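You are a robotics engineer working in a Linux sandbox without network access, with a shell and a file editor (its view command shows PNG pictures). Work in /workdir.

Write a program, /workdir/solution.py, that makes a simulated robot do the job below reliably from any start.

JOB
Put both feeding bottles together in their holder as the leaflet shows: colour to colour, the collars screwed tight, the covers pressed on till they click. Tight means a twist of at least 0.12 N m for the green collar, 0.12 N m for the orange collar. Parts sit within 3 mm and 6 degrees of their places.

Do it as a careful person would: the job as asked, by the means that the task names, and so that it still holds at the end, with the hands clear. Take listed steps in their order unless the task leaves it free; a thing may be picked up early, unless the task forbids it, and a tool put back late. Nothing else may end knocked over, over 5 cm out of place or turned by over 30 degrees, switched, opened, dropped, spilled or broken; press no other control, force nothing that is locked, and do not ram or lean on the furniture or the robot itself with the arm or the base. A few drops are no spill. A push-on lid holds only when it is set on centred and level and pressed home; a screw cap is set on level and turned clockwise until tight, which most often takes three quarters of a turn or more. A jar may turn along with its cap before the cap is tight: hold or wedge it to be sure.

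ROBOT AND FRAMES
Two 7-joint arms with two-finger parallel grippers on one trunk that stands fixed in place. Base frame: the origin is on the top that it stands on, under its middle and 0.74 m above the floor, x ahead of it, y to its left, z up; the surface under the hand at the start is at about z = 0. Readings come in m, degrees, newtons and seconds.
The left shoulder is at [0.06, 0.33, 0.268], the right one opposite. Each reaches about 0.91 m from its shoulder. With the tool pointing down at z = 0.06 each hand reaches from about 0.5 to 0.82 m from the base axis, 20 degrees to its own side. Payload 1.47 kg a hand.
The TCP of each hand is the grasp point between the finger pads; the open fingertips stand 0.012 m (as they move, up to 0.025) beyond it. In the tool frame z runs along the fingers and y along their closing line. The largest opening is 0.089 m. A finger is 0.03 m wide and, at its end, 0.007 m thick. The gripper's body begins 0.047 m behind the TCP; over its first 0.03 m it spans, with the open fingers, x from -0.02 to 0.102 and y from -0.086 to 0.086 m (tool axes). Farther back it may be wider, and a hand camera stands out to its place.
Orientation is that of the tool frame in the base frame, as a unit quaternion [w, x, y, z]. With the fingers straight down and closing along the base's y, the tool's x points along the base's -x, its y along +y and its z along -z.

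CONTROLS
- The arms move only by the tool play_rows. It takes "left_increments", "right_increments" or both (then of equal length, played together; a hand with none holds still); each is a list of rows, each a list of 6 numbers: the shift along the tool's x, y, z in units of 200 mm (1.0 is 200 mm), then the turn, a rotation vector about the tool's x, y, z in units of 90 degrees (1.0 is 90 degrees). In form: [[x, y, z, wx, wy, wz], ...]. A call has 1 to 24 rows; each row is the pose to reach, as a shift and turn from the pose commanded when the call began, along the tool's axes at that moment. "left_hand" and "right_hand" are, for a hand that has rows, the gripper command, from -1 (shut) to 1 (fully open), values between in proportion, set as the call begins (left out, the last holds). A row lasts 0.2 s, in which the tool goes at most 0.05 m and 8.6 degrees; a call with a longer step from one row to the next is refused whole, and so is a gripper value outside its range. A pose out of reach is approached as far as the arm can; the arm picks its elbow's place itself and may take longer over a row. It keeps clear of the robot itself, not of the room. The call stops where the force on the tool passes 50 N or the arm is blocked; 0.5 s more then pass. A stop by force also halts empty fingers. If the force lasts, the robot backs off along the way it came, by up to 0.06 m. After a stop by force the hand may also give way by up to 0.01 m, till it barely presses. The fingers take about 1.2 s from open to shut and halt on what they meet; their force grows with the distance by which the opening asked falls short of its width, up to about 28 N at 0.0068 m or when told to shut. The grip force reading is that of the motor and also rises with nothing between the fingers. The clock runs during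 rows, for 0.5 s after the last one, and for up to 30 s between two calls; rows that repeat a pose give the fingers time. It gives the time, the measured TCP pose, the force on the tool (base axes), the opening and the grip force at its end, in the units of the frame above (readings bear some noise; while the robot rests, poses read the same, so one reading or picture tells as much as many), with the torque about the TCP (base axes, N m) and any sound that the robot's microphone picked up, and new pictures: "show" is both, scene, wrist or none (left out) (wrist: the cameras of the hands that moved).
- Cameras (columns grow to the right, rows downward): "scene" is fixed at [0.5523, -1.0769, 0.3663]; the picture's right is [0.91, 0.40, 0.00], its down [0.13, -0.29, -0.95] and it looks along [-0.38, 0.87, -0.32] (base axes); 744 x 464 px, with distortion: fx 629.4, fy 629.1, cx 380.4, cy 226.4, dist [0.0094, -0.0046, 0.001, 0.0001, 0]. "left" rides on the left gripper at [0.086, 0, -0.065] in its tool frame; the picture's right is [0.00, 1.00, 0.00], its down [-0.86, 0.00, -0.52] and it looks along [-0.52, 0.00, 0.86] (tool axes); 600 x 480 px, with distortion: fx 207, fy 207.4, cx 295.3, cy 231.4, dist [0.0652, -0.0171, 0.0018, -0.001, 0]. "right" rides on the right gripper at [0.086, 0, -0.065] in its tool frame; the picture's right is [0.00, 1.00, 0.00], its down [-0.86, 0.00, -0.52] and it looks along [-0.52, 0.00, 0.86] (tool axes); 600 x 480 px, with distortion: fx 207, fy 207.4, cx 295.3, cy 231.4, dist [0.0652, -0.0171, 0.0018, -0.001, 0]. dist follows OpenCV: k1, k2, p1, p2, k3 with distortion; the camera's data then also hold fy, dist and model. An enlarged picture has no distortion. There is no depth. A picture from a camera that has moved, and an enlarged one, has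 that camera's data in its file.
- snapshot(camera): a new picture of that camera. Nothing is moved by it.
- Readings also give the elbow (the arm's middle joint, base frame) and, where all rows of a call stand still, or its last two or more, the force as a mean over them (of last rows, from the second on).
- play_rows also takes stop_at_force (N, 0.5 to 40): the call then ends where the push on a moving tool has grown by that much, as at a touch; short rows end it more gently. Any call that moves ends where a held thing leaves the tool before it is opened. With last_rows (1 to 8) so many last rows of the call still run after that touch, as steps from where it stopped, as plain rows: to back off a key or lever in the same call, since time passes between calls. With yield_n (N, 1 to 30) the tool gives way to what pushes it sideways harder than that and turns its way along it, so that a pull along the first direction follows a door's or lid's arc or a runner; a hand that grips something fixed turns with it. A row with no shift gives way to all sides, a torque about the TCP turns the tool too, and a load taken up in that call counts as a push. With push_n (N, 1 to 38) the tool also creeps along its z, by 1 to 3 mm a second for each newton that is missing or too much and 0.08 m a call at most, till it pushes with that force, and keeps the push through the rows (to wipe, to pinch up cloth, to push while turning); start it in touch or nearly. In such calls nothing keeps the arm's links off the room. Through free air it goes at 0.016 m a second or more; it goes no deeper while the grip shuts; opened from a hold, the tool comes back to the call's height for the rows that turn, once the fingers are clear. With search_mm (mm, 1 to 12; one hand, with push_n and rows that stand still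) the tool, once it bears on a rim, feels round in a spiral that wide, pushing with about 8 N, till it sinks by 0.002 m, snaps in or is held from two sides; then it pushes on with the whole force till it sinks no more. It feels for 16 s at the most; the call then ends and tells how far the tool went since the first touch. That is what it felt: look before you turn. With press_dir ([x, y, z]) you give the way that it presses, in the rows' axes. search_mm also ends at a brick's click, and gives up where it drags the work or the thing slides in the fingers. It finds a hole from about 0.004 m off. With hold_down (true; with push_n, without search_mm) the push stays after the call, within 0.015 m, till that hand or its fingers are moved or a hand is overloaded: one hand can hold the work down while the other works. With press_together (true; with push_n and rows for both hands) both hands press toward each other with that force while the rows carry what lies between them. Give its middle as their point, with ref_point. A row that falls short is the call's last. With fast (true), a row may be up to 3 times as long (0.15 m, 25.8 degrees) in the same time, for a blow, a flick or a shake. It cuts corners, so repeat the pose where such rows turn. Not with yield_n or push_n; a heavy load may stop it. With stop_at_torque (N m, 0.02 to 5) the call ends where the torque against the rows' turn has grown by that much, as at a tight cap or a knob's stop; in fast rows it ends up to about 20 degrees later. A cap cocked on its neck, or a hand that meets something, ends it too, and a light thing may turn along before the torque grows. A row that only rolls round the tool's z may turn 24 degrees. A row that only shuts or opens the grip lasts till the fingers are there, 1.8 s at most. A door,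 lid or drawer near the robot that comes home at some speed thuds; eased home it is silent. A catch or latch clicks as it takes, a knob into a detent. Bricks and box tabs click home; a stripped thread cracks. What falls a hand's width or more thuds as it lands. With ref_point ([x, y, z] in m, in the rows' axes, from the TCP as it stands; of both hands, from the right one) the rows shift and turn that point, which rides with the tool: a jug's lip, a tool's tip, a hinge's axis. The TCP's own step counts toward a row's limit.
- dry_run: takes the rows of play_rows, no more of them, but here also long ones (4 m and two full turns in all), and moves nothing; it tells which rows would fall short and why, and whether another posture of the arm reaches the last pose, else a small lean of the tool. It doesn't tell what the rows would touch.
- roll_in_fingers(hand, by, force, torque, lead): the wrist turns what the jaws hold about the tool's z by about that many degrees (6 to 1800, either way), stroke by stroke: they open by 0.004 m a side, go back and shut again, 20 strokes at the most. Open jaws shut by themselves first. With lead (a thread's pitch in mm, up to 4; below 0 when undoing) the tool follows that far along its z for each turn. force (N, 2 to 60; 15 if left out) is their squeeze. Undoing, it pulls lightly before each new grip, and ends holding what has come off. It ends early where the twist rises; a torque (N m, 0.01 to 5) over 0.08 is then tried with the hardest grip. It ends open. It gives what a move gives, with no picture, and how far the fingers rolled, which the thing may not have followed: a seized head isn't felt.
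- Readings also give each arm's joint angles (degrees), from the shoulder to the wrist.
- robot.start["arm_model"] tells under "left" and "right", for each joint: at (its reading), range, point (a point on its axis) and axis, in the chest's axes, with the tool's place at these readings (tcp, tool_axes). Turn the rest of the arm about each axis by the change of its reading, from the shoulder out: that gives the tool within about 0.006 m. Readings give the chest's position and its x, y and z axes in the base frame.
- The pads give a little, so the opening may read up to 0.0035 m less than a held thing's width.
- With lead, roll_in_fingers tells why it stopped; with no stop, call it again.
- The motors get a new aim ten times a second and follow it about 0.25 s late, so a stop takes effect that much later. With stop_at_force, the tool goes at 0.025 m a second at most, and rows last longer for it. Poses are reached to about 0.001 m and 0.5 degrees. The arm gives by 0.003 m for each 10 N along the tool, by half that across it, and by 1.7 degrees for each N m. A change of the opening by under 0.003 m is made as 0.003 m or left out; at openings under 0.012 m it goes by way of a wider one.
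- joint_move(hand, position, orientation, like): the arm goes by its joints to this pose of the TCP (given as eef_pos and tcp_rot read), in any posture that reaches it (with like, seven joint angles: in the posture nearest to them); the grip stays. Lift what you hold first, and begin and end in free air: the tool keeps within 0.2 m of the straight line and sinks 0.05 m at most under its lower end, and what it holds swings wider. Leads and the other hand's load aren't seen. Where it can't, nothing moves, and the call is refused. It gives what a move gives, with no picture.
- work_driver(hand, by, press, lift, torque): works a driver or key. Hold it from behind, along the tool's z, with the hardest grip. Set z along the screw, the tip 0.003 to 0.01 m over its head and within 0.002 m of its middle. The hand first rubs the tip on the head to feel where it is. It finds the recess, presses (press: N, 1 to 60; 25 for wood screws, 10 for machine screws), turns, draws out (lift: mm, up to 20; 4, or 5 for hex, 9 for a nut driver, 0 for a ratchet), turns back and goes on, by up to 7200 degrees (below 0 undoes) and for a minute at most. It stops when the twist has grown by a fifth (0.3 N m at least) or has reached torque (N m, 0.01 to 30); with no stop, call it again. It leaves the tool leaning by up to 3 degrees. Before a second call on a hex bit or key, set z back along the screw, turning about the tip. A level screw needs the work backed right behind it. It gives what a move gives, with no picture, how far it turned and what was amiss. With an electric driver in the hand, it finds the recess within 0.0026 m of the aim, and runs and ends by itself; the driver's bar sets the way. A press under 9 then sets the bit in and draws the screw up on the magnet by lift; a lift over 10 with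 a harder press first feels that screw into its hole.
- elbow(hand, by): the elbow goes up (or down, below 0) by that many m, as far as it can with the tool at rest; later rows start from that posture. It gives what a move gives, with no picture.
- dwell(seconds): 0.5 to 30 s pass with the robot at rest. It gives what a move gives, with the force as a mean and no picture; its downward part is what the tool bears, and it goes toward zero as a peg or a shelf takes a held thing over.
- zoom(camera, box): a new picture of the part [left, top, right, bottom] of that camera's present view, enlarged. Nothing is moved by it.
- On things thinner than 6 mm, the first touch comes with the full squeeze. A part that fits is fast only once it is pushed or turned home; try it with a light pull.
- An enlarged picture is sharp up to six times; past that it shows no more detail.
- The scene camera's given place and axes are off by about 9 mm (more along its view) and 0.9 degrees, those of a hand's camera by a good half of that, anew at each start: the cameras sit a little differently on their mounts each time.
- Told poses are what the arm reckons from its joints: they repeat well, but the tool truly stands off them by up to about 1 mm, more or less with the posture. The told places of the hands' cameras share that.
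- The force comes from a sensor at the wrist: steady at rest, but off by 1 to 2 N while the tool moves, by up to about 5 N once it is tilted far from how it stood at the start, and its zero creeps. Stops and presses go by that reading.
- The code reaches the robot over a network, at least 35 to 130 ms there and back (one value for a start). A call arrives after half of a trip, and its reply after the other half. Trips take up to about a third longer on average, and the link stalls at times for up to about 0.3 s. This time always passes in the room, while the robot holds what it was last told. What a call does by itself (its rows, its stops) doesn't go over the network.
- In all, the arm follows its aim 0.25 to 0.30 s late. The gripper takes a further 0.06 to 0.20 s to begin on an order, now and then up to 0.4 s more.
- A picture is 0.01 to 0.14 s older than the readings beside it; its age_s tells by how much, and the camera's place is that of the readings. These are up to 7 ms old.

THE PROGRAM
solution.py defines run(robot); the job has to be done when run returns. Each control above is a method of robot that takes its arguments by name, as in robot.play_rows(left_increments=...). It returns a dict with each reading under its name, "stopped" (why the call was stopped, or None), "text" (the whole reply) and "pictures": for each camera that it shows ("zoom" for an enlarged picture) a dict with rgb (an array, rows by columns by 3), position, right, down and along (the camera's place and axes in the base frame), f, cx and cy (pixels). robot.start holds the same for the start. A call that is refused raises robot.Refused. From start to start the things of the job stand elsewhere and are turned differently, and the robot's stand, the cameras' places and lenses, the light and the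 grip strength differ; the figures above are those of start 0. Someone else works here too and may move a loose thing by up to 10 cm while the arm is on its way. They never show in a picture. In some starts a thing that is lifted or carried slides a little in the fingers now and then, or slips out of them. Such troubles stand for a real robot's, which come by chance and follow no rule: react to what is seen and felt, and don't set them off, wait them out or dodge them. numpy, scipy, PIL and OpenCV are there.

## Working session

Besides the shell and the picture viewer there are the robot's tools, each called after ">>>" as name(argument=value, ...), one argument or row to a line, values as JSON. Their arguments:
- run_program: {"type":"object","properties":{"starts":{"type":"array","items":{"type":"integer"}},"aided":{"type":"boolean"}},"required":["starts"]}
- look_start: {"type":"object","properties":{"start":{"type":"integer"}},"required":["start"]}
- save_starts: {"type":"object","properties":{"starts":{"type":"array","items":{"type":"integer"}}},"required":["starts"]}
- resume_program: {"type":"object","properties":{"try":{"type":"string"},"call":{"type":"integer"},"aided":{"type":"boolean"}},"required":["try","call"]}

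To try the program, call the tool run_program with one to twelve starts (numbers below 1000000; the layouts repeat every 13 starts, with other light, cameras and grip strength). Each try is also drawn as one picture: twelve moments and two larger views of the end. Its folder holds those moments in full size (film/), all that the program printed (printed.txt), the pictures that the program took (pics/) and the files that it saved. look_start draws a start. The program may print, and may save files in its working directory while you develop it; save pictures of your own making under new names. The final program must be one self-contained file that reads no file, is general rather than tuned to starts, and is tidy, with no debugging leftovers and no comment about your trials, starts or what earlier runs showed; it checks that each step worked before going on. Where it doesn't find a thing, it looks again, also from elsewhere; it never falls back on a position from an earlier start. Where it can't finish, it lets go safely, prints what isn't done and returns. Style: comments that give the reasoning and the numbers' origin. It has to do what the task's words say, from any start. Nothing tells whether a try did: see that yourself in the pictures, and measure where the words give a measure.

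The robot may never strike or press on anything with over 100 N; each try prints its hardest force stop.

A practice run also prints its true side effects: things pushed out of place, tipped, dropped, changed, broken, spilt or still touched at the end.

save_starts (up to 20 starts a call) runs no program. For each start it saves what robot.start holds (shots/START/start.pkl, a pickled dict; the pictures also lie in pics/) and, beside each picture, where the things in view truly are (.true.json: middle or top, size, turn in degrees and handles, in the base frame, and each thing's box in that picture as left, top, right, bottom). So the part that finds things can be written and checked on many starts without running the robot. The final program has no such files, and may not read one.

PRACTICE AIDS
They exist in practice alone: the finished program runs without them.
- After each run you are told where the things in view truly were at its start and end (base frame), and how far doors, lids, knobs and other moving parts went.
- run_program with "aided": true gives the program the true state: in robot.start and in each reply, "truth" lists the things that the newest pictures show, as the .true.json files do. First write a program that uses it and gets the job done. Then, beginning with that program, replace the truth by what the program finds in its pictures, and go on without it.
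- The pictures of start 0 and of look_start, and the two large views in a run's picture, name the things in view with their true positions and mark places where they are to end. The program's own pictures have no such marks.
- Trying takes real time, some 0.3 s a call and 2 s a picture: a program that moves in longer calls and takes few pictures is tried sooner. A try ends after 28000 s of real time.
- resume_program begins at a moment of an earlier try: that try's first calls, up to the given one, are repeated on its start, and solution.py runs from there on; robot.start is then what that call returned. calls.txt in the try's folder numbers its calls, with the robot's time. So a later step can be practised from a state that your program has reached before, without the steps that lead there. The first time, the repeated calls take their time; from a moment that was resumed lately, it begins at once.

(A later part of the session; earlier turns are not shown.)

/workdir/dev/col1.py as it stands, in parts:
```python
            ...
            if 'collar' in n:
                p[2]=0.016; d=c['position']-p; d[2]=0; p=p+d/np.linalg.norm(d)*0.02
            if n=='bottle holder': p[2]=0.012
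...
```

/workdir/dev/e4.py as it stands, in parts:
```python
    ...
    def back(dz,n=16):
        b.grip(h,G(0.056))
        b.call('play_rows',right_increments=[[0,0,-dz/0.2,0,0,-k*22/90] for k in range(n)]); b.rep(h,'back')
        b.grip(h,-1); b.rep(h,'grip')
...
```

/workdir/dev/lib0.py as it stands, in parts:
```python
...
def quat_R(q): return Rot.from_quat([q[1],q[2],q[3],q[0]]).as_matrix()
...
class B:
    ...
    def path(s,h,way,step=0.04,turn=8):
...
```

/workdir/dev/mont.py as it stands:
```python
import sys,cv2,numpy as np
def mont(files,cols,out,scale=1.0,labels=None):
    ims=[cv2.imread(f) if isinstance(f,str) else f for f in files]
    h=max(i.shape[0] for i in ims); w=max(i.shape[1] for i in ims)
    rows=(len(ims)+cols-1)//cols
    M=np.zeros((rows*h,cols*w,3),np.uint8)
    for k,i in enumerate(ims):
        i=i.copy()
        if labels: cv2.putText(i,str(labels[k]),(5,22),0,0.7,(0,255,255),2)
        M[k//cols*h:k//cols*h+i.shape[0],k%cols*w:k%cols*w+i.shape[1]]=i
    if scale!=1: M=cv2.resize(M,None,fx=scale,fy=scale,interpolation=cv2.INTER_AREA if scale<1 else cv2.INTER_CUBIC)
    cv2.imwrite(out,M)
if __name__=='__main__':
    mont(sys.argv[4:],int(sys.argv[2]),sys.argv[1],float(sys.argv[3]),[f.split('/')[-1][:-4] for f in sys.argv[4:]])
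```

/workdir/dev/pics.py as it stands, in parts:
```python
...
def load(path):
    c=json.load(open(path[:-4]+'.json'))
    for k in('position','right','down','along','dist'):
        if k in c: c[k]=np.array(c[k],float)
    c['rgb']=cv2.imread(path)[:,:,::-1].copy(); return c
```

View /workdir/out/m1.png

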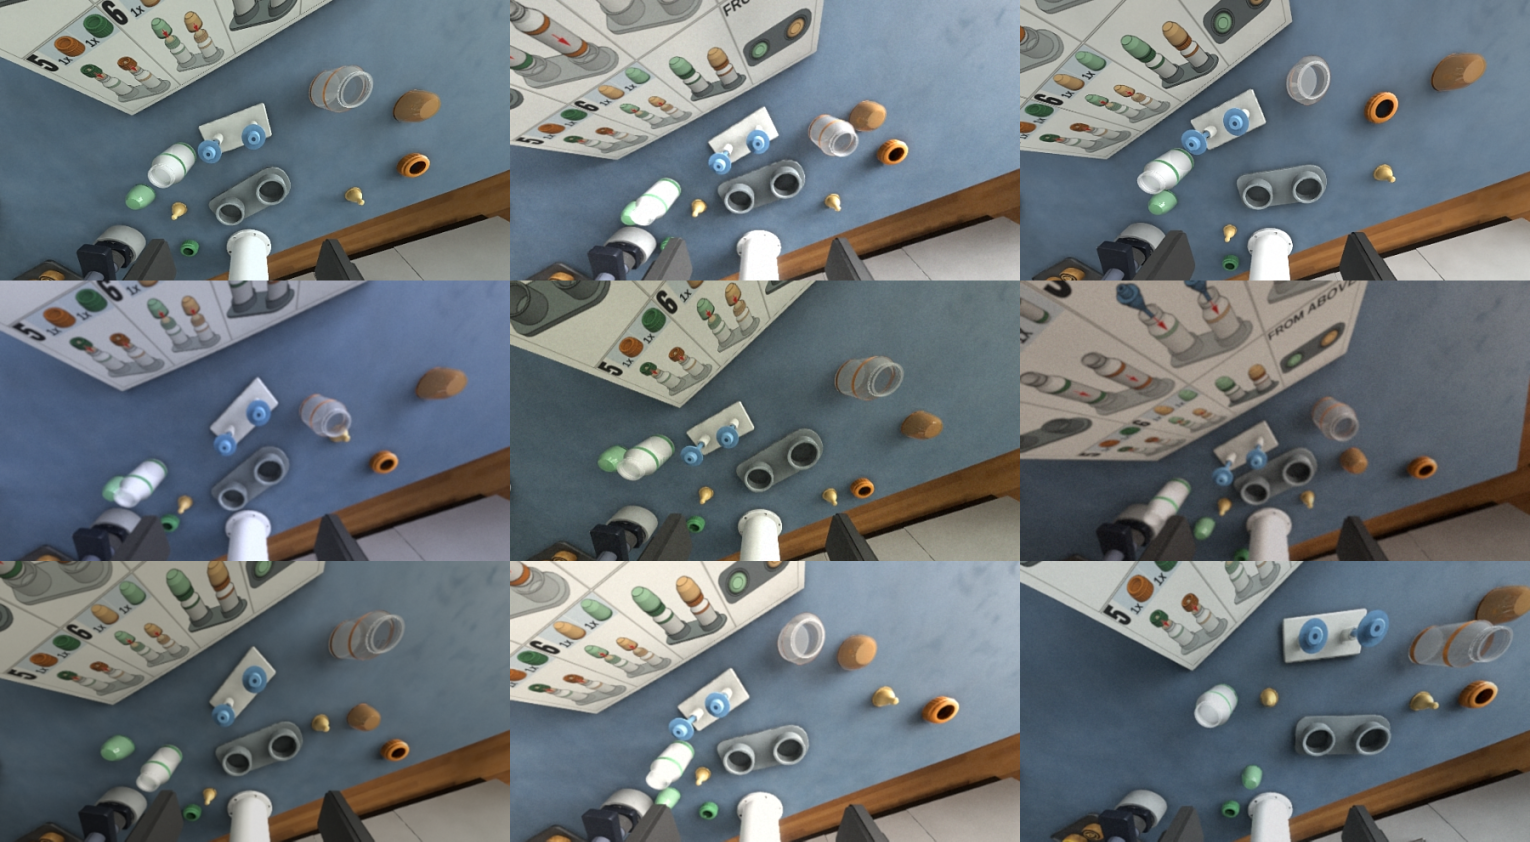

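```bash
cd /workdir; mkdir -p src; cat > src/a_geometry.py <<'E'
import cv2
import numpy as np
from scipy.optimize import least_squares
from scipy.spatial.transform import Rotation

MM = 1e-3
UP = np.array([0.0, 0.0, 1.0])


# ---------------------------------------------------------------- geometry
# A pose is a 4 x 4 matrix; lengths are in metres and angles in degrees.

def pose_of(position, rotation=np.eye(3)):
    pose = np.eye(4)
    pose[:3, :3], pose[:3, 3] = rotation, position
    return pose


def turn(axis_times_degrees):
    return Rotation.from_rotvec(axis_times_degrees, degrees=True).as_matrix()


def apply(pose, points):
    return points @ pose[:3, :3].T + pose[:3, 3]


def at_height(position, z):
    return np.array([position[0], position[1], z])


def heading(degrees):
    return np.array([np.cos(np.radians(degrees)), np.sin(np.radians(degrees)), 0.0])


def bearing(vector):
    return np.degrees(np.arctan2(vector[1], vector[0]))


def apart(a, b):
    """Distance on the table's plane."""
    return float(np.hypot(a[0] - b[0], a[1] - b[1]))


def wrap(degrees):
    return (degrees + 180) % 360 - 180


def tilt_of(pose):
    return np.degrees(np.arccos(np.clip(pose[2, 2], -1, 1)))


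def ramp(value, low, high):
    return np.clip((value - low) / (high - low), 0, 1)


def unit(vectors):
    return vectors / np.maximum(np.linalg.norm(vectors, axis=-1, keepdims=True), 1e-12)


def ray_hits_box(eye, points, low, high):
    """Whether the way from the eye to each point leads through an axis-aligned box."""
    way = points - eye
    way = np.where(np.abs(way) < 1e-9, 1e-9, way)
    a, b = (np.asarray(low) - eye) / way, (np.asarray(high) - eye) / way
    enter, leave = np.minimum(a, b).max(-1), np.maximum(a, b).min(-1)
    return (enter < leave) & (enter < 1) & (leave > 0)


def fingertip(opening):
    """How far the fingertips stand beyond the TCP: they swing on 55 mm links, hinged 9 mm off the pad."""
    def drop(w):
        return np.sqrt(0.055 ** 2 - (w / 2 - 0.009) ** 2)
    return 0.012 + drop(opening) - drop(0.089)


class Solid:
    """A round part. Profile and rings are (radius, height) in mm; rings are edges seen inside its outline."""

    def __init__(self, profile, rings=(), above=-1.0):
        self.profile = np.array(profile, float) * MM
        self.rings = np.array(rings, float).reshape(-1, 2) * MM
        self.radius, self.height = self.profile.max(0)
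        self.above = above * MM

    def upper(self, above):
        """The same part where only what lies above that height (mm) is in sight."""
        return Solid(self.profile / MM, self.rings / MM, above)

    def edges(self, eye):
        """Points on the edges seen from the eye and each edge's direction, all in the part's frame."""
        reach, side = np.hypot(eye[0], eye[1]), np.arctan2(eye[1], eye[0])
        points, directions, outline = [], [], []

        def add(r, z, angle, direction, on_outline):
            points.append(np.c_[r * np.cos(angle), r * np.sin(angle), z + 0 * angle])
            directions.append(direction)
            outline.append(np.full(len(angle), on_outline))

        for circles, on_outline in ((self.profile, True), (self.rings, False)):
            for r, z in circles:
                angle = side + np.linspace(0, 2 * np.pi, int(r / (0.3 * MM)) + 4, endpoint=False)
                add(r, z, angle, np.c_[-np.sin(angle), np.cos(angle), 0 * angle], on_outline)
        # Along a wall the outline runs where the line of sight grazes it.
        for (r0, z0), (r1, z1) in zip(self.profile, self.profile[1:]):
            count = int((z1 - z0) / (2 * MM))
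            if count:
                slope = (r1 - r0) / (z1 - z0)
                cosine = (r0 + slope * (eye[2] - z0)) / max(reach, 1e-6)
                share = (np.arange(count) + 0.5) / count
                for sign in (-1, 1) if abs(cosine) < 1 else ():
                    angle = np.full(count, side + sign * np.arccos(cosine))
                    add(r0 + share * (r1 - r0), z0 + share * (z1 - z0), angle,
                        np.c_[slope * np.cos(angle), slope * np.sin(angle), np.ones(count)], True)
        points, directions, outline = map(np.concatenate, (points, directions, outline))
        # A ring must have none of the part before it, an outline none before or behind it.
        steps = np.geomspace(0.7 * MM, 0.11, 36)
        steps = np.r_[steps, -steps]
        line = points[:, None] + steps[:, None] * unit(eye - points)[:, None]
        wall = np.interp(line[..., 2], self.profile[:, 1], self.profile[:, 0], left=0, right=0)
        inside = np.hypot(line[..., 0], line[..., 1]) < wall - 0.05 * MM
        keep = ~inside[:, steps > 0].any(1) & ~(outline & inside.any(1)) & (points[:, 2] > self.above)
        return points[keep], directions[keep]


# The parts' sizes, measured in enlarged pictures.
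BOTTLE = Solid([(23, 0), (26, 4), (26, 83), (17.7, 96), (17.7, 112)],
               rings=[(17.7, 112), (15, 112), (26, 7), (26, 17), (26, 73.5), (26, 81.5)])
VENT = Solid([(4, 0), (4, 63), (13.6, 80), (13.6, 87.9), (17.5, 88), (17.5, 91), (9, 91.1), (9, 99.5), (7.5, 101)],
             rings=[(3, 101)])
TEAT = Solid([(17.5, 0), (17.5, 3), (13.3, 3.1), (13.3, 13), (10.5, 20), (5.5, 25.5), (5, 31), (6.1, 36),
              (4, 40.5), (0.5, 42)])
COLLAR = Solid([(23.1, 0), (23.1, 16), (20.8, 16.1), (20.8, 22)], rings=[(14, 22)])
COVER = Solid([(24.8, 0), (24.8, 4), (24.3, 8), (20.8, 35), (14, 46)])
SOCKET = Solid([(34, 8), (34, 34)], rings=[(34, 34), (30, 34)], above=30)
E
cat > src/b_vision.py <<'E'


# ---------------------------------------------------------------- pictures

# The hand camera's place in the tool frame, as the data sheet gives it.
MOUNT = pose_of([0.086, 0, -0.0642],
                Rotation.from_matrix(np.array([[0, 1, 0], [-0.856, 0, -0.517], [-0.517, 0, 0.856]]).T).as_matrix())


class View:
    """A picture of the hand camera. `error` is how the camera truly sits against its told place."""

    def __init__(self, picture, error, opening):
        self.rgb = np.asarray(picture["rgb"], np.float32)
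        self.focal = np.array([picture["f"], picture.get("fy", picture["f"])])
        self.centre = np.array([picture["cx"], picture["cy"]])
        self.dist = picture.get("dist")
        axes = np.c_[picture["right"], picture["down"], picture["along"]]
        self.told = pose_of(picture["position"], Rotation.from_matrix(axes).as_matrix())
        self.tool = self.told @ np.linalg.inv(MOUNT)
        self.error, self.opening = error, opening
        self.gradients = {}

    @property
    def camera(self):
        return self.told @ self.error

    def project(self, points):
        local = apply(np.linalg.inv(self.camera), points)
        xy = local[..., :2] / np.maximum(local[..., 2:], 1e-3)
        if self.dist is not None:
            k1, k2, p1, p2, _ = self.dist
            x, y = xy[..., 0], xy[..., 1]
            r2 = x * x + y * y
            # The lens model holds only inside the picture; past its corners it would fold back.
            scale = 1 + k1 * np.minimum(r2, 3.5) + k2 * np.minimum(r2, 3.5) ** 2
            xy = np.stack([x * scale + 2 * p1 * x * y + p2 * (r2 + 2 * x * x),
                           y * scale + 2 * p2 * x * y + p1 * (r2 + 2 * y * y)], -1)
        return xy * self.focal + self.centre

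    def pixels_per_metre(self, point):
        return self.focal[0] / max(apply(np.linalg.inv(self.camera), point)[2], 0.03)

    def sees(self, points):
        """Whether the points lie in the picture and not behind the fingers or the gripper's body."""
        pixel = self.project(points)
        seen = ((pixel > 2) & (pixel < np.array(self.rgb.shape[1::-1]) - 3)).all(-1)
        to_tool = np.linalg.inv(self.tool)
        eye, local = apply(to_tool, self.camera[:3, 3]), apply(to_tool, points)
        pad, tip = self.opening / 2 - 1.5 * MM, fingertip(self.opening) + 2 * MM
        for side in ([1, 1, 1], [1, -1, 1]):
            for low, high in (([-0.018, pad, -0.03], [0.018, pad + 0.016, tip]),
                              ([-0.02, pad, -0.1], [0.02, pad + 0.045, tip - 0.04]),
                              ([-0.04, 0, -0.2], [0.04, 0.06, -0.06])):
                seen &= ~ray_hits_box(eye * side, local * side, low, high)
        return seen

    def gradient(self, blur):
        """Colour gradients along columns and rows. The root evens out bright and dim light."""
        blur = round(max(blur, 0.8), 1)
        if blur not in self.gradients:
            smooth = cv2.GaussianBlur(np.sqrt(self.rgb / self.rgb.mean()), (0, 0), blur)
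            self.gradients[blur] = [cv2.Sobel(smooth, cv2.CV_32F, *order) * blur / 8 for order in ((1, 0), (0, 1))]
        return self.gradients[blur]

    def contrast(self, pixels, normals, blur):
        """Edge strength at the pixels, across the given normals."""
        by_column, by_row = (sample(image, pixels) for image in self.gradient(blur))
        return np.linalg.norm(by_column * normals[..., :1] + by_row * normals[..., 1:], axis=-1)


def sample(image, pixels):
    return cv2.remap(image, pixels.astype(np.float32), None, cv2.INTER_LINEAR)


EDGE = 0.02     # contrast of a faint but real edge; grain stays under half of it


def seen_edges(view, solid, pose, hidden=None):
    """The part's edge points that the view shows (part's frame), with their pixels and picture normals."""
    points, directions = solid.edges(apply(np.linalg.inv(pose), view.camera[:3, 3]))
    seen = view.sees(apply(pose, points))
    if hidden is not None:
        seen &= ~hidden(view.camera[:3, 3], apply(pose, points))
    points, directions = points[seen], directions[seen]
    pixels = view.project(apply(pose, points))
    along = unit(view.project(apply(pose, points + 0.2 * MM * directions)) - pixels)
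    return points, pixels, along[:, ::-1] * [1, -1]


def match_edges(view, solid, pose, reach, hidden=None):
    """For each edge point the pixel of the nearest clear edge within reach, and a weight for it."""
    points, pixels, normals = seen_edges(view, solid, pose, hidden)
    if not len(points):
        return points, pixels, normals, np.zeros(0)
    span = max(reach * view.pixels_per_metre(pose[:3, 3]), 2.0)
    steps = np.linspace(-span, span, 25)
    strength = view.contrast(pixels[:, None] + steps[:, None] * normals[:, None], normals[:, None], span / 5)
    left, middle, right = strength[:, :-2], strength[:, 1:-1], strength[:, 2:]
    merit = (middle >= left) * (middle > right) * np.sqrt(middle) * np.exp(-(steps[1:-1] / span) ** 2)
    best = np.arange(len(points)), merit.argmax(1)
    left, middle, right = left[best], middle[best], right[best]
    between = 0.5 * (right - left) / np.maximum(2 * middle - left - right, 1e-9)
    offset = steps[1:-1][best[1]] + np.clip(between, -0.5, 0.5) * (steps[1] - steps[0])
    return points, pixels + offset[:, None] * normals, normals, (merit[best] > 0) * ramp(middle, EDGE / 4, EDGE)


def edge_score(views, solid, pose, shifts, blur, hidden=None):
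    """How well the part's edges lie on the pictures' edges, for each shift of the part."""
    total, count = np.zeros(len(shifts)), 0
    for view in views:
        points, _, normals = seen_edges(view, solid, pose, hidden)
        if len(points):
            pixels = view.project(apply(pose, points) + shifts[:, None])
            scale = blur * view.pixels_per_metre(pose[:3, 3])
            across = view.contrast(pixels, normals, scale)
            along = view.contrast(pixels, normals[:, ::-1] * [1, -1], scale)
            # Contrast along an edge speaks against it, so clutter earns nothing.
            total += ((across - along) / (across + along + EDGE)).sum(1)
            count += len(points)
    return total / max(count, 30)


def fit_edges(views, solid, pose, spread, hidden=None):
    """The pose near the given one at which the edges fit best.

    spread: how far the part may be off, along (m) and about (degrees) the x, y, z of its present frame.
    """
    spread, start, change = np.array(spread, float), pose, np.zeros(6)

    def moved(by):
        return start @ pose_of(by[:3] * spread[:3], turn(by[3:] * spread[3:]))

    for reach in np.array([3, 2, 1.2, 0.8]) * MM:
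        matches = [(view, view.pixels_per_metre(pose[:3, 3]), *match_edges(view, solid, pose, reach, hidden))
                   for view in views]

        def misfit(by):
            parts = [by * 0.3]
            for view, scale, points, pixels, normals, weights in matches:
                off = ((view.project(apply(moved(by), points)) - pixels) * normals).sum(1)
                parts.append(weights * off / max(0.3 * reach * scale, 0.5))
            return np.concatenate(parts)

        change = least_squares(misfit, change, loss="cauchy", x_scale=1.0, max_nfev=8).x
        pose = moved(change)
    return pose


def fit_standing(views, solid, position, reach, hidden=None):
    """Where an upright part of known height stands within reach of the position, and its edge score."""
    step = max(reach / 10, 1 * MM)
    line = np.arange(-reach, reach + step / 2, step)
    shifts = np.array([(x, y, 0) for x in line for y in line if np.hypot(x, y) <= reach])
    pose = pose_of(position)
    pose[:3, 3] += shifts[edge_score(views, solid, pose, shifts, 0.6 * step, hidden).argmax()]
    pose = fit_edges(views, solid, pose, [0.005, 0.005, 0, 0, 0, 0], hidden)
    return pose[:3, 3], edge_score(views, solid, pose, np.zeros((1, 3)), 0.4 * MM, hidden)[0]
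E
cat > dev/draw.py <<'E'
import numpy as np,cv2
def overlay(S,view,solid,pose,col=(0,0,255),im=None,hidden=None):
    im=np.ascontiguousarray(view.rgb[:,:,::-1].astype(np.uint8)) if im is None else im
    for u,v in S.seen_edges(view,solid,pose,hidden)[1]: cv2.circle(im,(int(u*16),int(v*16)),16,col,-1,cv2.LINE_AA,4)
    return im
def load_src(*names):
    import types,glob
    S=types.ModuleType('S'); exec(compile(''.join(open(f).read() for f in sorted(glob.glob('/workdir/src/[a-z]_*.py')) if not names or f.split('/')[-1][0] in names),'S','exec'),S.__dict__); return S
E
ls runs/005_start3/pics | grep png | tr '\n' ' '; cat runs/005_start3/printed.txt | head -30; python3 - <<'E'
import pickle,numpy as np,glob
for f in sorted(glob.glob('/workdir/runs/015_start*/data.pkl')):
    out,th=pickle.load(open(f,'rb'))
    print([tuple(np.median(o['cam']['rgb'][:60].reshape(-1,3),0).astype(int).tolist()) for o in (out[1],out[6],out[8],out[11],out[15])])
E
```

```text
000_left.png 000_right.png 000_scene.png 001_zoom.png 002_zoom.png 003_zoom.png 004_zoom.png 005_zoom.png 006_zoom.png 007_zoom.png 009_right.png 011_zoom.png 012_zoom.png 013_zoom.png 014_right.png 015_zoom.png 016_right.png 017_zoom.png 018_right.png 020_zoom.png : t=3.5 p=[0.3494 0.3004 0.3997] yaw=179.9 tilt=0.2 F=[0.3, 0.2, 0.4] T=[-0.02, 0.05, -0.01] w=0.0887 g=0.1 q=[27.4, -35.4, -13.6, 118.9, -7.7, 95.6, -164.6] stop=None ["left joints allow a turn about the tool's z of: [90.0, -360.0]"]
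: t=6.7 p=[ 0.2581 -0.2524  0.1567] yaw=-90.0 tilt=0.1 F=[0.8, -0.7, -0.4] T=[0.09, 0.11, 0.0] w=0.0887 g=0.0 q=[-8.8, -60.4, 29.9, 168.4, 27.4, 70.5, 87.3] stop=None ["right joints allow a turn about the tool's z of: [80.0, -350.0]"]
: t=9.3 p=[ 0.4637 -0.3151  0.1627] yaw=-90.0 tilt=0.2 F=[0.5, -0.1, 0.0] T=[0.01, 0.07, 0.0] w=0.0887 g=0.0 q=[-30.6, -8.8, 32.1, 136.5, 6.0, 51.4, 87.4] stop=None ["right joints allow a turn about the tool's z of: [90.0, -260.0]"]
: t=11.4 p=[ 0.3759 -0.2116  0.1584] yaw=-90.0 tilt=0.1 F=[0.4, 0.4, 0.0] T=[-0.06, 0.06, 0.0] w=0.0887 g=0.1 q=[-21.0, -26.5, 40.4, 148.6, 20.8, 54.1, 93.8] stop=None ["right joints allow a turn about the tool's z of: [110.0, -290.0]"]
: t=15.2 p=[ 0.3881 -0.5514  0.0723] yaw=-89.8 tilt=0.2 F=[0.5, -0.3, 0.2] T=[0.03, 0.05, 0.0] w=0.0887 g=0.1 q=[-39.5, 2.1, 5.5, 143.8, -0.1, 34.0, 55.9] stop=None ["right joints allow a turn about the tool's z of: [120.0, -230.0]"]
end
[(104, 123, 143), (113, 135, 155), (114, 135, 155), (106, 125, 144), (119, 138, 157)]
[(91, 113, 128), (109, 135, 152), (103, 128, 146), (111, 134, 150), (108, 126, 141)]
[(111, 133, 153), (155, 180, 205), (149, 170, 191), (154, 177, 201), (147, 167, 188)]
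[(97, 115, 132), (106, 125, 142), (102, 120, 138), (114, 129, 147), (104, 117, 133)]
[(95, 116, 151), (101, 123, 159), (110, 132, 170), (108, 126, 161), (104, 119, 151)]
[(85, 101, 108), (120, 141, 151), (101, 120, 126), (110, 129, 137), (99, 113, 121)]
[(87, 97, 108), (94, 104, 115), (87, 95, 105), (94, 101, 110), (97, 102, 111)]
[(83, 97, 108), (99, 116, 127), (99, 117, 128), (106, 122, 133), (97, 109, 118)]
[(139, 161, 180), (149, 170, 188), (133, 151, 167), (142, 159, 175), (132, 145, 158)]
[(101, 123, 143), (126, 152, 176), (118, 142, 162), (122, 144, 166), (139, 163, 186)]
```

```bash
cd /workdir; cat > dev/t1.py <<'E'
import sys,json,glob,time,numpy as np,cv2
sys.path.insert(0,'dev')
from draw import *; from pics import load; from mont import mont
S=load_src('a','b'); np.set_printoptions(precision=1,suppress=True)
th=json.load(open(glob.glob('shots/3/pics/*scene.true.json')[0])); th=th if isinstance(th,list) else th['things']
kinds={'feeding bottle':S.BOTTLE,'vent tube':S.VENT,'teat':S.TEAT,'collar':S.COLLAR,'cover':S.COVER}
ims=[]
for n in ('011','012','013','015','017','020'):
    v=S.View(load(f'runs/005_start3/pics/{n}_zoom.png'),np.eye(4),0.089); im=None
    L=[]
    for t in th:
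        for k,s in kinds.items():
            if t['name'].endswith(k): L.append((t['name'],s,np.array([*t['centre'][:2],t['foot_top_z'][0]])))
        if t['name']=='bottle holder':
            for g in(-1,1): L.append(('socket',S.SOCKET,np.array([*t['centre'][:2],0])+g*0.055*S.heading(t['yaw'])))
    for name,s,p in L:
        if v.sees(p[None]+[0,0,s.height*.8])[0]:
            t0=time.time(); q,sc=S.fit_standing([v],s,p,0.015); print(n,name,(q-p)*1e3,'%.2f %.2fs'%(sc,time.time()-t0))
            im=overlay(S,v,s,S.pose_of(q),im=im)
    ims.append(im if im is not None else v.rgb[:,:,::-1].astype(np.uint8))
mont(ims,3,'out/m1.png',1.0)
E
python3 dev/t1.py
```

```text
011 socket [0.5 0.5 0. ] 0.38 0.15s
012 socket [-0.8  1.2  0. ] 0.48 0.07s
012 socket [-3.4  3.8  0. ] 0.39 0.08s
013 socket [-2.9 -2.4  0. ] 0.53 0.06s
013 green feeding bottle [-5.8 -2.8  0. ] 0.39 0.08s
013 green teat cover [ -1.  -10.7   0. ] 0.46 0.03s
015 orange feeding bottle [-5.9  2.   0. ] 0.38 0.09s
017 vent tube [-5.7  0.7  0. ] 0.19 0.07s
020 orange collar [-5.6  3.7  0. ] 0.45 0.08s
```

View /workdir/out/m1.png

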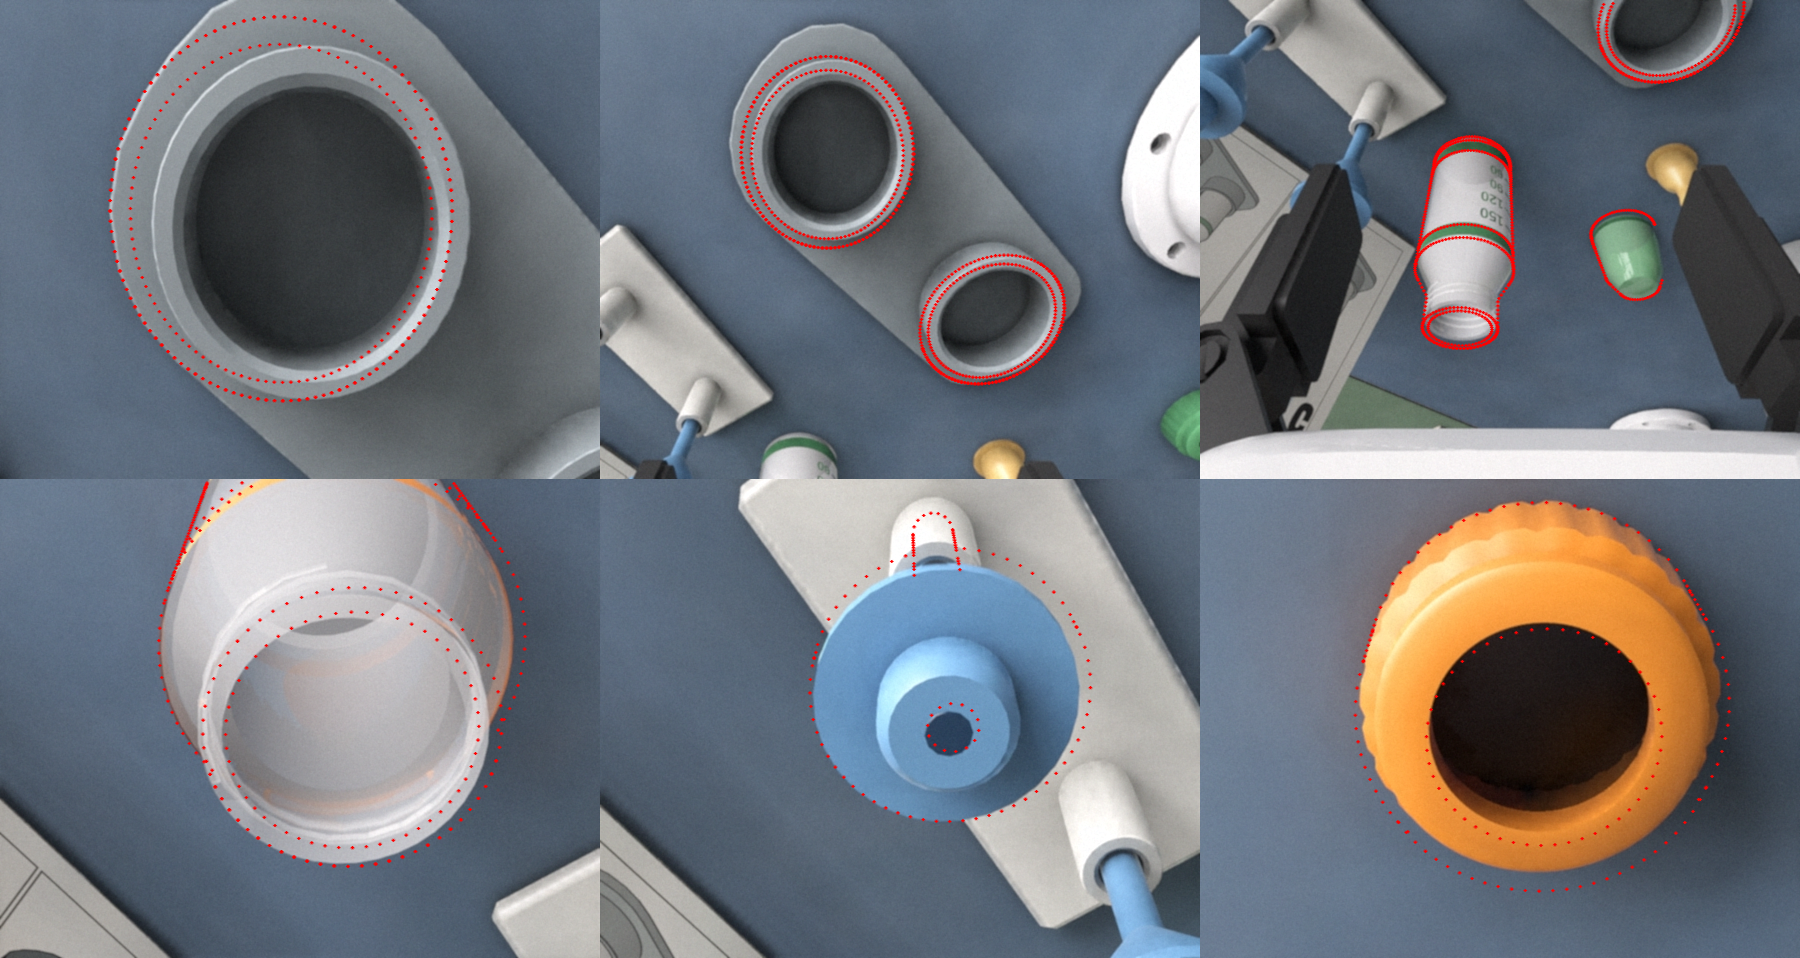

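```bash
cd /workdir; cat > src/c_search.py <<'E'


# ---------------------------------------------------------------- finding things on the table

BASE = np.array([0.06, -0.33, 0.0])     # the right arm's foot
MAST = np.zeros(3)
CELL = 4 * MM
GRID = np.stack(np.meshgrid(np.arange(-0.2, 0.76, CELL), np.arange(-0.8, 0.36, CELL), indexing="ij"), -1)
LEAFLET_WIDTH, LEAFLET_DEPTH, LEAFLET_HEIGHT = 0.42, 0.193, 0.265
SOCKET_PITCH, VENT_PITCH = 0.11, 0.07


def table_colour(views):
    """The table fills most of the ground round the arm, so the median there is its colour."""
    ground = np.array([BASE + r * heading(a) for r in np.arange(0.1, 0.45, 0.02) for a in range(-30, 100, 3)])
    pixels = np.concatenate([sample(v.rgb, v.project(ground)[None])[0][v.sees(ground)] for v in views])
    for _ in range(3):
        colour = np.median(pixels, axis=0)
        off = np.ptp(np.log((pixels + 4) / (colour + 4)), axis=1)
        pixels = pixels[off <= np.percentile(off, 75)]
    return colour


def colour_maps(view, table):
    """For each colour how surely each pixel has it. Ratios to the table's colour cancel light and cast."""
    ratio = np.log((cv2.GaussianBlur(view.rgb, (0, 0), 0.7) + 4) / (table + 4)).astype(np.float32)
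    light = ratio[..., 1]
    # White things are 0.16 redder and 0.14 less blue than the table.
    red, blue = ratio[..., 0] - light - 0.16, ratio[..., 2] - light + 0.14
    grey = ramp(np.hypot(red, blue), 0.15, 0.08)
    return {"green": ramp(np.minimum(-red, -blue), 0.02, 0.12),
            "orange": ramp(red - blue, 0.12, 0.3) * ramp(red, -0.08, 0.0),
            "blue": ramp(blue - red + 0.3 * np.minimum(light, 0.4), 0.42, 0.52),
            "grey": grey * ramp(light, -0.7, -0.4),
            "white": grey * ramp(light, -0.15, 0.15),
            "dark": ramp(light, -0.3, -0.7)}


# What a part looks like from above: (colour, height, inner and outer radius in mm, share that is enough).
# A share of 0 means that the colour must be absent there.
def collar_marks(colour):
    return [(colour, 20, 15, 22, 0.8), ("dark", 22, 0, 10, 0.8), (colour, 11, 32, 38, 0)]


def cover_marks(colour):
    return [(colour, 42, 0, 12, 1), (colour, 15, 0, 22, 1), (colour, 20, 38, 44, 0)]


def bottle_marks(colour):
    return [("grey", 108, 0, 18, 0.8), ("grey", 45, 0, 24, 0.7), (colour, 78, 22, 28, 0.2), ("grey", 80, 40, 46, 0)]


TEAT_MARKS = [("orange", 3, 0, 15, 0.9), ("orange", 28, 0, 5, 0.9), ("orange", 10, 24, 30, 0)]
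VENT_MARKS = [("blue", 99, 0, 16, 0.9), ("blue", 99, 24, 30, 0)]
SOCKET_MARKS = [("dark", 30, 0, 22, 0.6), ("grey", 34, 27, 33, 0.8), ("dark", 34, 28, 36, 0)]


class Survey:
    """A few wide pictures, laid out on a grid over the table."""

    def __init__(self, views, table, hidden=None):
        self.views, self.hidden = views, hidden
        self.colours = [colour_maps(view, table) for view in views]
        self.layers = {}

    def layer(self, index, height):
        """Pixels of the grid lifted to that height (mm), and where the view sees it from near enough."""
        view = self.views[index]
        if (index, height) not in self.layers:
            points = np.dstack([GRID, np.full(GRID.shape[:2], height * MM)])
            coarse, eye = points[1::3, 1::3], view.camera[:3, 3]
            seen = view.sees(coarse) & (np.linalg.norm(coarse - eye, axis=-1) < 0.6)
            if self.hidden is not None:
                seen &= ~self.hidden(eye, coarse)
            seen = cv2.resize(seen.astype(np.float32), GRID.shape[1::-1], interpolation=cv2.INTER_NEAREST)
            self.layers[index, height] = view.project(points).astype(np.float32), seen
        return self.layers[index, height]

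    def likeness(self, marks):
        """For each cell, how much a part with these marks seems to stand there."""
        scores = []
        for index, colours in enumerate(self.colours):
            score = 1.0
            for colour, height, inner, outer, enough in marks:
                pixels, seen = self.layer(index, height)
                line = np.arange(-12, 13) * CELL / MM
                radius = np.hypot(line, line[:, None])
                ring = ((radius >= inner) & (radius <= outer)).astype(np.float32)
                share = cv2.filter2D(sample(colours[colour], pixels) * seen, -1, ring / ring.sum())
                score = score * (np.minimum(share / enough, 1) if enough else 1 - share)
            scores.append(score)
        # The two best views count: in the others the part may be hidden.
        return np.sort(scores, axis=0)[-2:].mean(0)

    def candidates(self, solid, marks, foot, allowed, count=4):
        """The likeliest places of a part as (merit, position), checked against its outline."""
        score = self.likeness(marks) * allowed
        found = []
        for _ in range(count):
            cell = np.unravel_index(score.argmax(), score.shape)
            if score[cell] < 0.12:
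                break
            near = sorted(self.views, key=lambda view: apart(view.camera[:3, 3], GRID[cell]))
            near = [view for view in near if view.sees(at_height(GRID[cell], foot + solid.height)[None])[0]][:2]
            position, edges = fit_standing(near, solid, at_height(GRID[cell], foot), 0.008, self.hidden)
            found.append((score[cell] * max(edges, 0), position))
            score = score * (np.linalg.norm(GRID - GRID[cell], axis=-1) > 0.03)
        return sorted(found, key=lambda item: -item[0])

    def leaflet(self):
        """The middle of the leaflet's lower edge, with y pointing away behind it: white meets the table there."""
        layers = [self.layer(index, 4) for index in range(len(self.views))]
        white = sum(sample(colours["white"], pixels) * seen for colours, (pixels, seen) in zip(self.colours, layers))
        white = white / np.maximum(sum(seen for _, seen in layers), 1)
        line = np.arange(-64, 65) * CELL
        best = -1, None
        for angle in np.arange(-120, 30, 1.5):
            along = np.abs(line[:, None] * heading(angle)[0] + line * heading(angle)[1]) - LEAFLET_WIDTH / 2
            behind = line[:, None] * heading(angle + 90)[0] + line * heading(angle + 90)[1]
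            strip = ramp(np.abs(behind), 0, CELL) * ramp(np.abs(behind), 0.018, 0.014) * (along < 0.04)
            kernel = strip * np.where((behind > 0) & (along < 0), 1, -1)
            score = cv2.filter2D(white, -1, (kernel / strip.sum()).astype(np.float32))
            cell = np.unravel_index(score.argmax(), score.shape)
            if score[cell] > best[0]:
                best = score[cell], pose_of(at_height(GRID[cell], 0), turn(angle * UP))
        return best


def leaflet_hides(leaflet, eye, points):
    slope = np.degrees(np.arctan2(LEAFLET_HEIGHT, LEAFLET_DEPTH))
    to_board = np.linalg.inv(leaflet @ pose_of(np.zeros(3), turn([slope, 0, 0])))
    return ray_hits_box(apply(to_board, eye), apply(to_board, points), [-LEAFLET_WIDTH / 2, 0.005, -0.01],
                        [LEAFLET_WIDTH / 2, np.hypot(LEAFLET_HEIGHT, LEAFLET_DEPTH), 0])


def best_pair(found, pitch):
    """The best two candidates that lie one pitch apart."""
    pairs = [(a[0] + b[0], a[1], b[1]) for i, a in enumerate(found) for b in found[:i]
             if abs(apart(a[1], b[1]) - pitch) < 0.012]
    return max(pairs, key=lambda pair: pair[0])[1:] if pairs else None


def calibrate(views, solid, position):
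    """How the camera truly sits, from pictures of one part taken all round it; also the rest error in m."""
    error, spread = np.eye(4), [0.01, 0.01, 0.01, 0, 0, 0]
    poses = [pose_of(fit_standing([view], solid, position, 0.022)[0]) for view in views]
    found = np.zeros(8)
    for _ in range(2):
        poses = [fit_edges([view], solid, pose, spread) for view, pose in zip(views, poses)]
        matches = [match_edges(view, solid, pose, 0.8 * MM) for view, pose in zip(views, poses)]

        def offsets(guess):
            place = position + at_height(guess[6:] * MM, 0)
            for view, (points, pixels, normals, weights) in zip(views, matches):
                view.error = pose_of(guess[:3] * MM, turn(guess[3:6]))
                off = ((view.project(place + points) - pixels) * normals).sum(1)
                yield weights * off / view.pixels_per_metre(place) / MM

        # The data sheet's tolerances (5 mm, half a degree) hold what the pictures leave open.
        found = least_squares(lambda guess: np.r_[np.concatenate(list(offsets(guess))) / 5, guess[:3] / 20,
                                                  guess[3:6] / 2], found, loss="soft_l1", f_scale=0.1).x
        rest = max(np.median(np.abs(off)) if len(off) > 30 else np.inf for off in offsets(found)) * MM
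        error = views[0].error
        poses = [pose_of(position + at_height(found[6:] * MM, 0))] * len(views)
    return error, rest
E
cat > dev/t2.py <<'E'
import sys,json,glob,time,numpy as np,cv2,pickle
sys.path.insert(0,'dev')
from draw import *; from mont import mont
S=load_src('a','b','c'); np.set_printoptions(precision=1,suppress=True,linewidth=200)
ims=[]
for f in sorted(glob.glob('runs/015_start*/data.pkl')):
    out,th=pickle.load(open(f,'rb')); t0=time.time()
    T=lambda n:[np.array([*t['centre'][:2],t['foot_top_z'][0]]) for t in th if t['name']==n]
    vs=[S.View(o['cam'],np.eye(4),0.089) for o in out if o['tag']=='cal']
    err,rest=S.calibrate(vs,S.COLLAR,T('orange collar')[0])
    print(f[9:16],err[:3,3]*1e3,np.round(S.Rotation.from_matrix(err[:3,:3]).as_rotvec(degrees=True),2).tolist(),'rest %.2f t %.1f'%(rest*1e3,time.time()-t0),end=' ')
    if len(sys.argv)>1: err=np.eye(4)
    vs=[S.View(o['cam'],err,0.089) for o in out if o['tag']=='survey']; tab=S.table_colour(vs); t0=time.time()
    sv=S.Survey(vs,tab); sc,L=sv.leaflet(); lt=[t for t in th if t['name']=='feeding bottle leaflet'][0]
    d=S.apply(np.linalg.inv(L),np.array(lt['centre'])-0.0965*S.heading(lt['yaw']+90))[:2]
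    print('leaflet %.2f'%sc,d*1e3,'%.1f t %.1f'%(S.bearing(L[:,0])-lt['yaw'],time.time()-t0))
    sv=S.Survey(vs,tab,lambda e,p:S.leaflet_hides(L,e,p))
    allowed=(np.linalg.norm(S.GRID-S.BASE[:2],axis=-1)>0.08)&(np.linalg.norm(S.GRID,axis=-1)>0.07)
    h=[t for t in th if t['name']=='bottle holder'][0]
    socks=[np.array([*h['centre'][:2],0])+g*0.055*S.heading(h['yaw']) for g in(-1,1)]
    s=''
    for n,so,m,tr in [('sock',S.SOCKET,S.SOCKET_MARKS,socks),('vent',S.VENT,S.VENT_MARKS,T('vent tube')),('teat',S.TEAT,S.TEAT_MARKS,T('teat'))]+[x for c in('green','orange') for x in ((c[0]+'col',S.COLLAR,S.collar_marks(c),T(c+' collar')),(c[0]+'cov',S.COVER,S.cover_marks(c),T(c+' teat cover')),(c[0]+'bot',S.BOTTLE,S.bottle_marks(c),T(c+' feeding bottle')))]:
        F=sv.candidates(so,m,0.008 if n=='vent' else 0,allowed)
        e=lambda p:min([S.apart(p,q) for q in tr] or [0.099])*1e3
        s+=' '+n+':'+','.join('%d'%(100*k)+('/%.0f'%e(p) if e(p)<20 else 'X') for k,p in F[:len(tr)+1])
    print('  ',s,'t %.1f'%(time.time()-t0))
E
python3 dev/t2.py raw
```

```text
start40 [ 7.5 -1.4 -7.2] [0.01, 0.04, 0.62] rest 0.22 t 1.1 leaflet 0.27 [4.4 6.1] 2.0 t 0.4
    sock:54/9,52/8,3X vent:28/16,21/15,2X teat:45/9,40/13,19X gcol:51/12,2X gcov:41/13,15X gbot:22/12,5X ocol:54/10,1X ocov:41/12,32X obot:26/14,6X t 4.3
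start42 [ 2.9 -1.7  0.7] [-0.34, 0.15, -0.17] rest 0.22 t 1.0 leaflet 0.30 [-1.4 -2.8] 1.5 t 0.4
    sock:57/5,53/5,2X vent:32/4,28/4,3X teat:48/3,44/7,14X gcol:52/4,1X gcov:37/6,13X gbot:28/7,3X ocol:57/5,1X ocov:51/5,21X obot:32/6,7X t 4.4
start43 [-0.1 -1.4 -4.8] [0.1, 0.75, -0.4] rest 0.23 t 0.6 leaflet 0.21 [-0.2  2.9] 0.5 t 0.4
    sock:60/6,53/4,8X vent:24/9,18/8,2X teat:41/6,26/8,22X gcol:53/7,2X gcov:44/4,20X gbot:30/6,8X ocol:52/5,4X ocov:44/5,33X obot:21/7,6X t 4.6
start44 [2.8 3.8 5.1] [-0.07, -0.32, -0.62] rest 0.20 t 0.7 leaflet 0.31 [-6.4 -3.9] -0.0 t 0.4
    sock:62/4,58/6,3X vent:37/4,27/5,2X teat:57/4,42/3,22X gcol:51/7,0X gcov:48/5,13X gbot:30/4,5X ocol:69/7,1X ocov:55/6,16X obot:18/5,7X t 4.4
start46 [4.6 2.8 3. ] [0.12, 0.42, 0.44] rest 0.23 t 0.6 leaflet 0.22 [ 0.6 -4.2] 2.0 t 0.4
    sock:51/8,47/10,6/14 vent:30/9,22/9,4X teat:50/9,28/10,18X gcol:48/10,1X gcov:43/9,16X gbot:37/8,1X ocol:50/10,0X ocov:35/10,25X obot:25/9,6X t 4.9
start47 [ 2.5  1.6 -4.5] [0.04, -0.2, -0.05] rest 0.25 t 0.8 leaflet 0.31 [-4.5  2.8] 0.0 t 0.5
    sock:53/5,46/4,13/16 vent:24/4,20/5,2X teat:49/4,37/5,14X gcol:46/5,2X gcov:50/1,13X gbot:27/3,7X ocol:53/5,1X ocov:41/3,25X obot:25/1,7X t 5.4
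start48 [2.5 0.2 2. ] [-0.63, 0.18, -0.33] rest 0.22 t 0.9 leaflet 0.29 [-6.8 -2.6] 0.5 t 0.5
    sock:51/8,42/8,6X vent:25/5,19/5,2X teat:34/8,29/8,15X gcol:33/5,3X gcov:33/6,2X gbot:20/4,3X ocol:48/7,3X ocov:45/7,22X obot:22/8,2X t 5.4
start49 [ 0.4  3.8 -3.3] [0.46, 0.03, -0.06] rest 0.25 t 0.8 leaflet 0.30 [-0.9  2.6] -0.0 t 0.4
    sock:59/3,54/2,6X vent:29/7,26/5,5X teat:54/4,36/4,13X gcol:45/4,3X gcov:51/1,18X gbot:30/3,5X ocol:53/2,2X ocov:48/2,19X obot:19/1,8X t 4.3
start50 [ 2.3 -0.3 11.6] [0.15, -0.24, -0.02] rest 0.21 t 0.8 leaflet 0.29 [-1.9 -7.3] -0.5 t 0.4
    sock:64/4,59/5,9/17 vent:27/7,23/4,3X teat:40/8,23/2,16X gcol:48/1,6X gcov:42/4,25X gbot:23/5,5X ocol:57/7,5X ocov:47/8,43X obot:7X,0X t 4.4
start51 [-1.4 -4.9 -1. ] [-0.11, 0.3, 0.2] rest 0.22 t 0.6 leaflet 0.22 [20.2  0.4] 1.5 t 0.4
    sock:63/5,60/4,4X vent:31/4,25/5,5X teat:48/5,32/3,20X gcol:56/4,6X gcov:46/3,20X gbot:39/5,5X ocol:62/5,3X ocov:27/7,23X obot:28/5,0X t 4.2
```

```bash
cd /workdir; python3 - <<'E'
import sys,cv2,glob; sys.path.insert(0,'dev')
from mont import mont
a=[cv2.imread(f'runs/015_start50/pics/00{i}_right.png')[:400] for i in (4,5)]
b=sorted(glob.glob('runs/015_start4[0-9]/film/*'))
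print(len(b),b[:14])
mont(a+[cv2.imread('runs/015_start50/pics/000_left.png')[:400]],3,'out/m1.png',0.8)
E
```

```text
96 ['runs/015_start40/film/00_0s.png', 'runs/015_start40/film/01_6s.png', 'runs/015_start40/film/02_6s.png', 'runs/015_start40/film/03_13s.png', 'runs/015_start40/film/04_18s.png', 'runs/015_start40/film/05_18s.png', 'runs/015_start40/film/06_25s.png', 'runs/015_start40/film/07_25s.png', 'runs/015_start40/film/08_31s.png', 'runs/015_start40/film/09_37s.png', 'runs/015_start40/film/10_37s.png', 'runs/015_start40/film/11_37s.png', 'runs/015_start42/film/00_0s.png', 'runs/015_start42/film/01_7s.png']
```

View /workdir/out/m1.png

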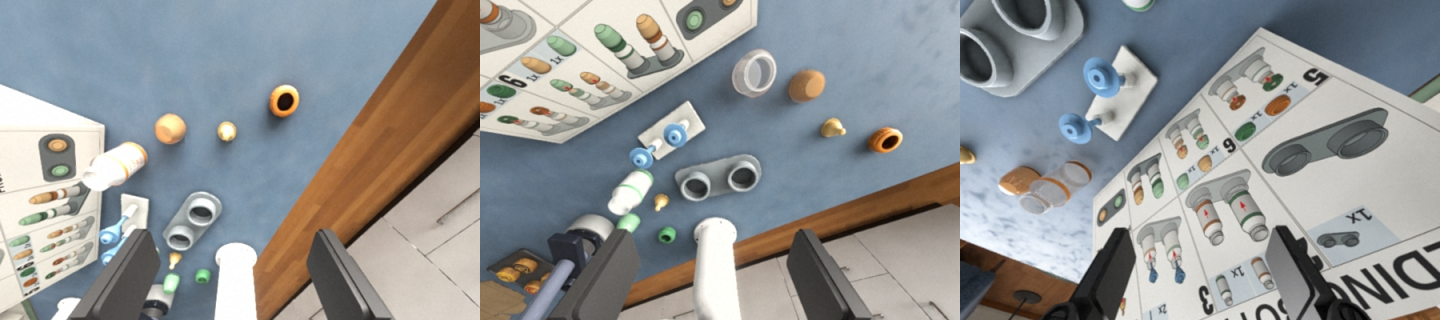

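```bash
cd /workdir; python3 - <<'E'
import sys,cv2,glob,json,numpy as np,pickle; sys.path.insert(0,'dev')
from mont import mont; from pics import load; from lib0 import project,quat_R
ims=[]
best=[]
for s in range(20):
    try: st=pickle.load(open(f'shots/{s}/start.pkl','rb'))
    except Exception as e: continue
    c=st['pictures']['scene']; c={k:(np.array(v) if k!='model' else v) for k,v in c.items()}
    for h in('left','right'):
        p=np.array(st[h+'_eef_pos']); R=quat_R(st[h+'_tcp_rot']); d=p-c['position']; 
        uv=project(c,np.array([p,p-0.22*R[:,2]]))
        if (uv>10).all() and (uv[:,0]<734).all() and (uv[:,1]<454).all() and d@c['along']>0: best.append((np.linalg.norm(d),abs(R[:,1]@d)/np.linalg.norm(d),s,h,c,p,R))
best.sort(key=lambda b:b[0]*(2-b[1]))
for d,k,s,h,c,p,R in best[:3]+sorted(best,key=lambda b:b[1])[:1]:
    u,v=project(c,p-0.1*R[:,2])[0]; w=0.17*c['f']/d; K=480/(2*w)
    M=np.array([[K,0,240-K*u],[0,K,240-K*v]]); im=cv2.warpAffine(c['rgb'][:,:,::-1].copy(),M,(480,480),flags=cv2.INTER_CUBIC)
    for x in np.arange(-0.1,0.101,0.05):
        for z in np.arange(-0.25,0.01,0.05):
            q=project(c,p+R@([x,0,z] if k>.7 else [0,x,z]))[0]@M[:,:2].T+M[:,2]; cv2.circle(im,tuple(q.astype(int).tolist()),2,(0,0,255),-1)
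    print(s,h,d,k); ims.append(im)
mont(ims,4,'out/m1.png',0.9)
E
```

```text
14 left 1.319414923365656 0.9397347097129811
11 right 1.3953721976591051 0.9742203566048884
11 left 1.820375988635315 0.9910367987180828
6 right 1.4100257621759964 0.011687708311511811
```

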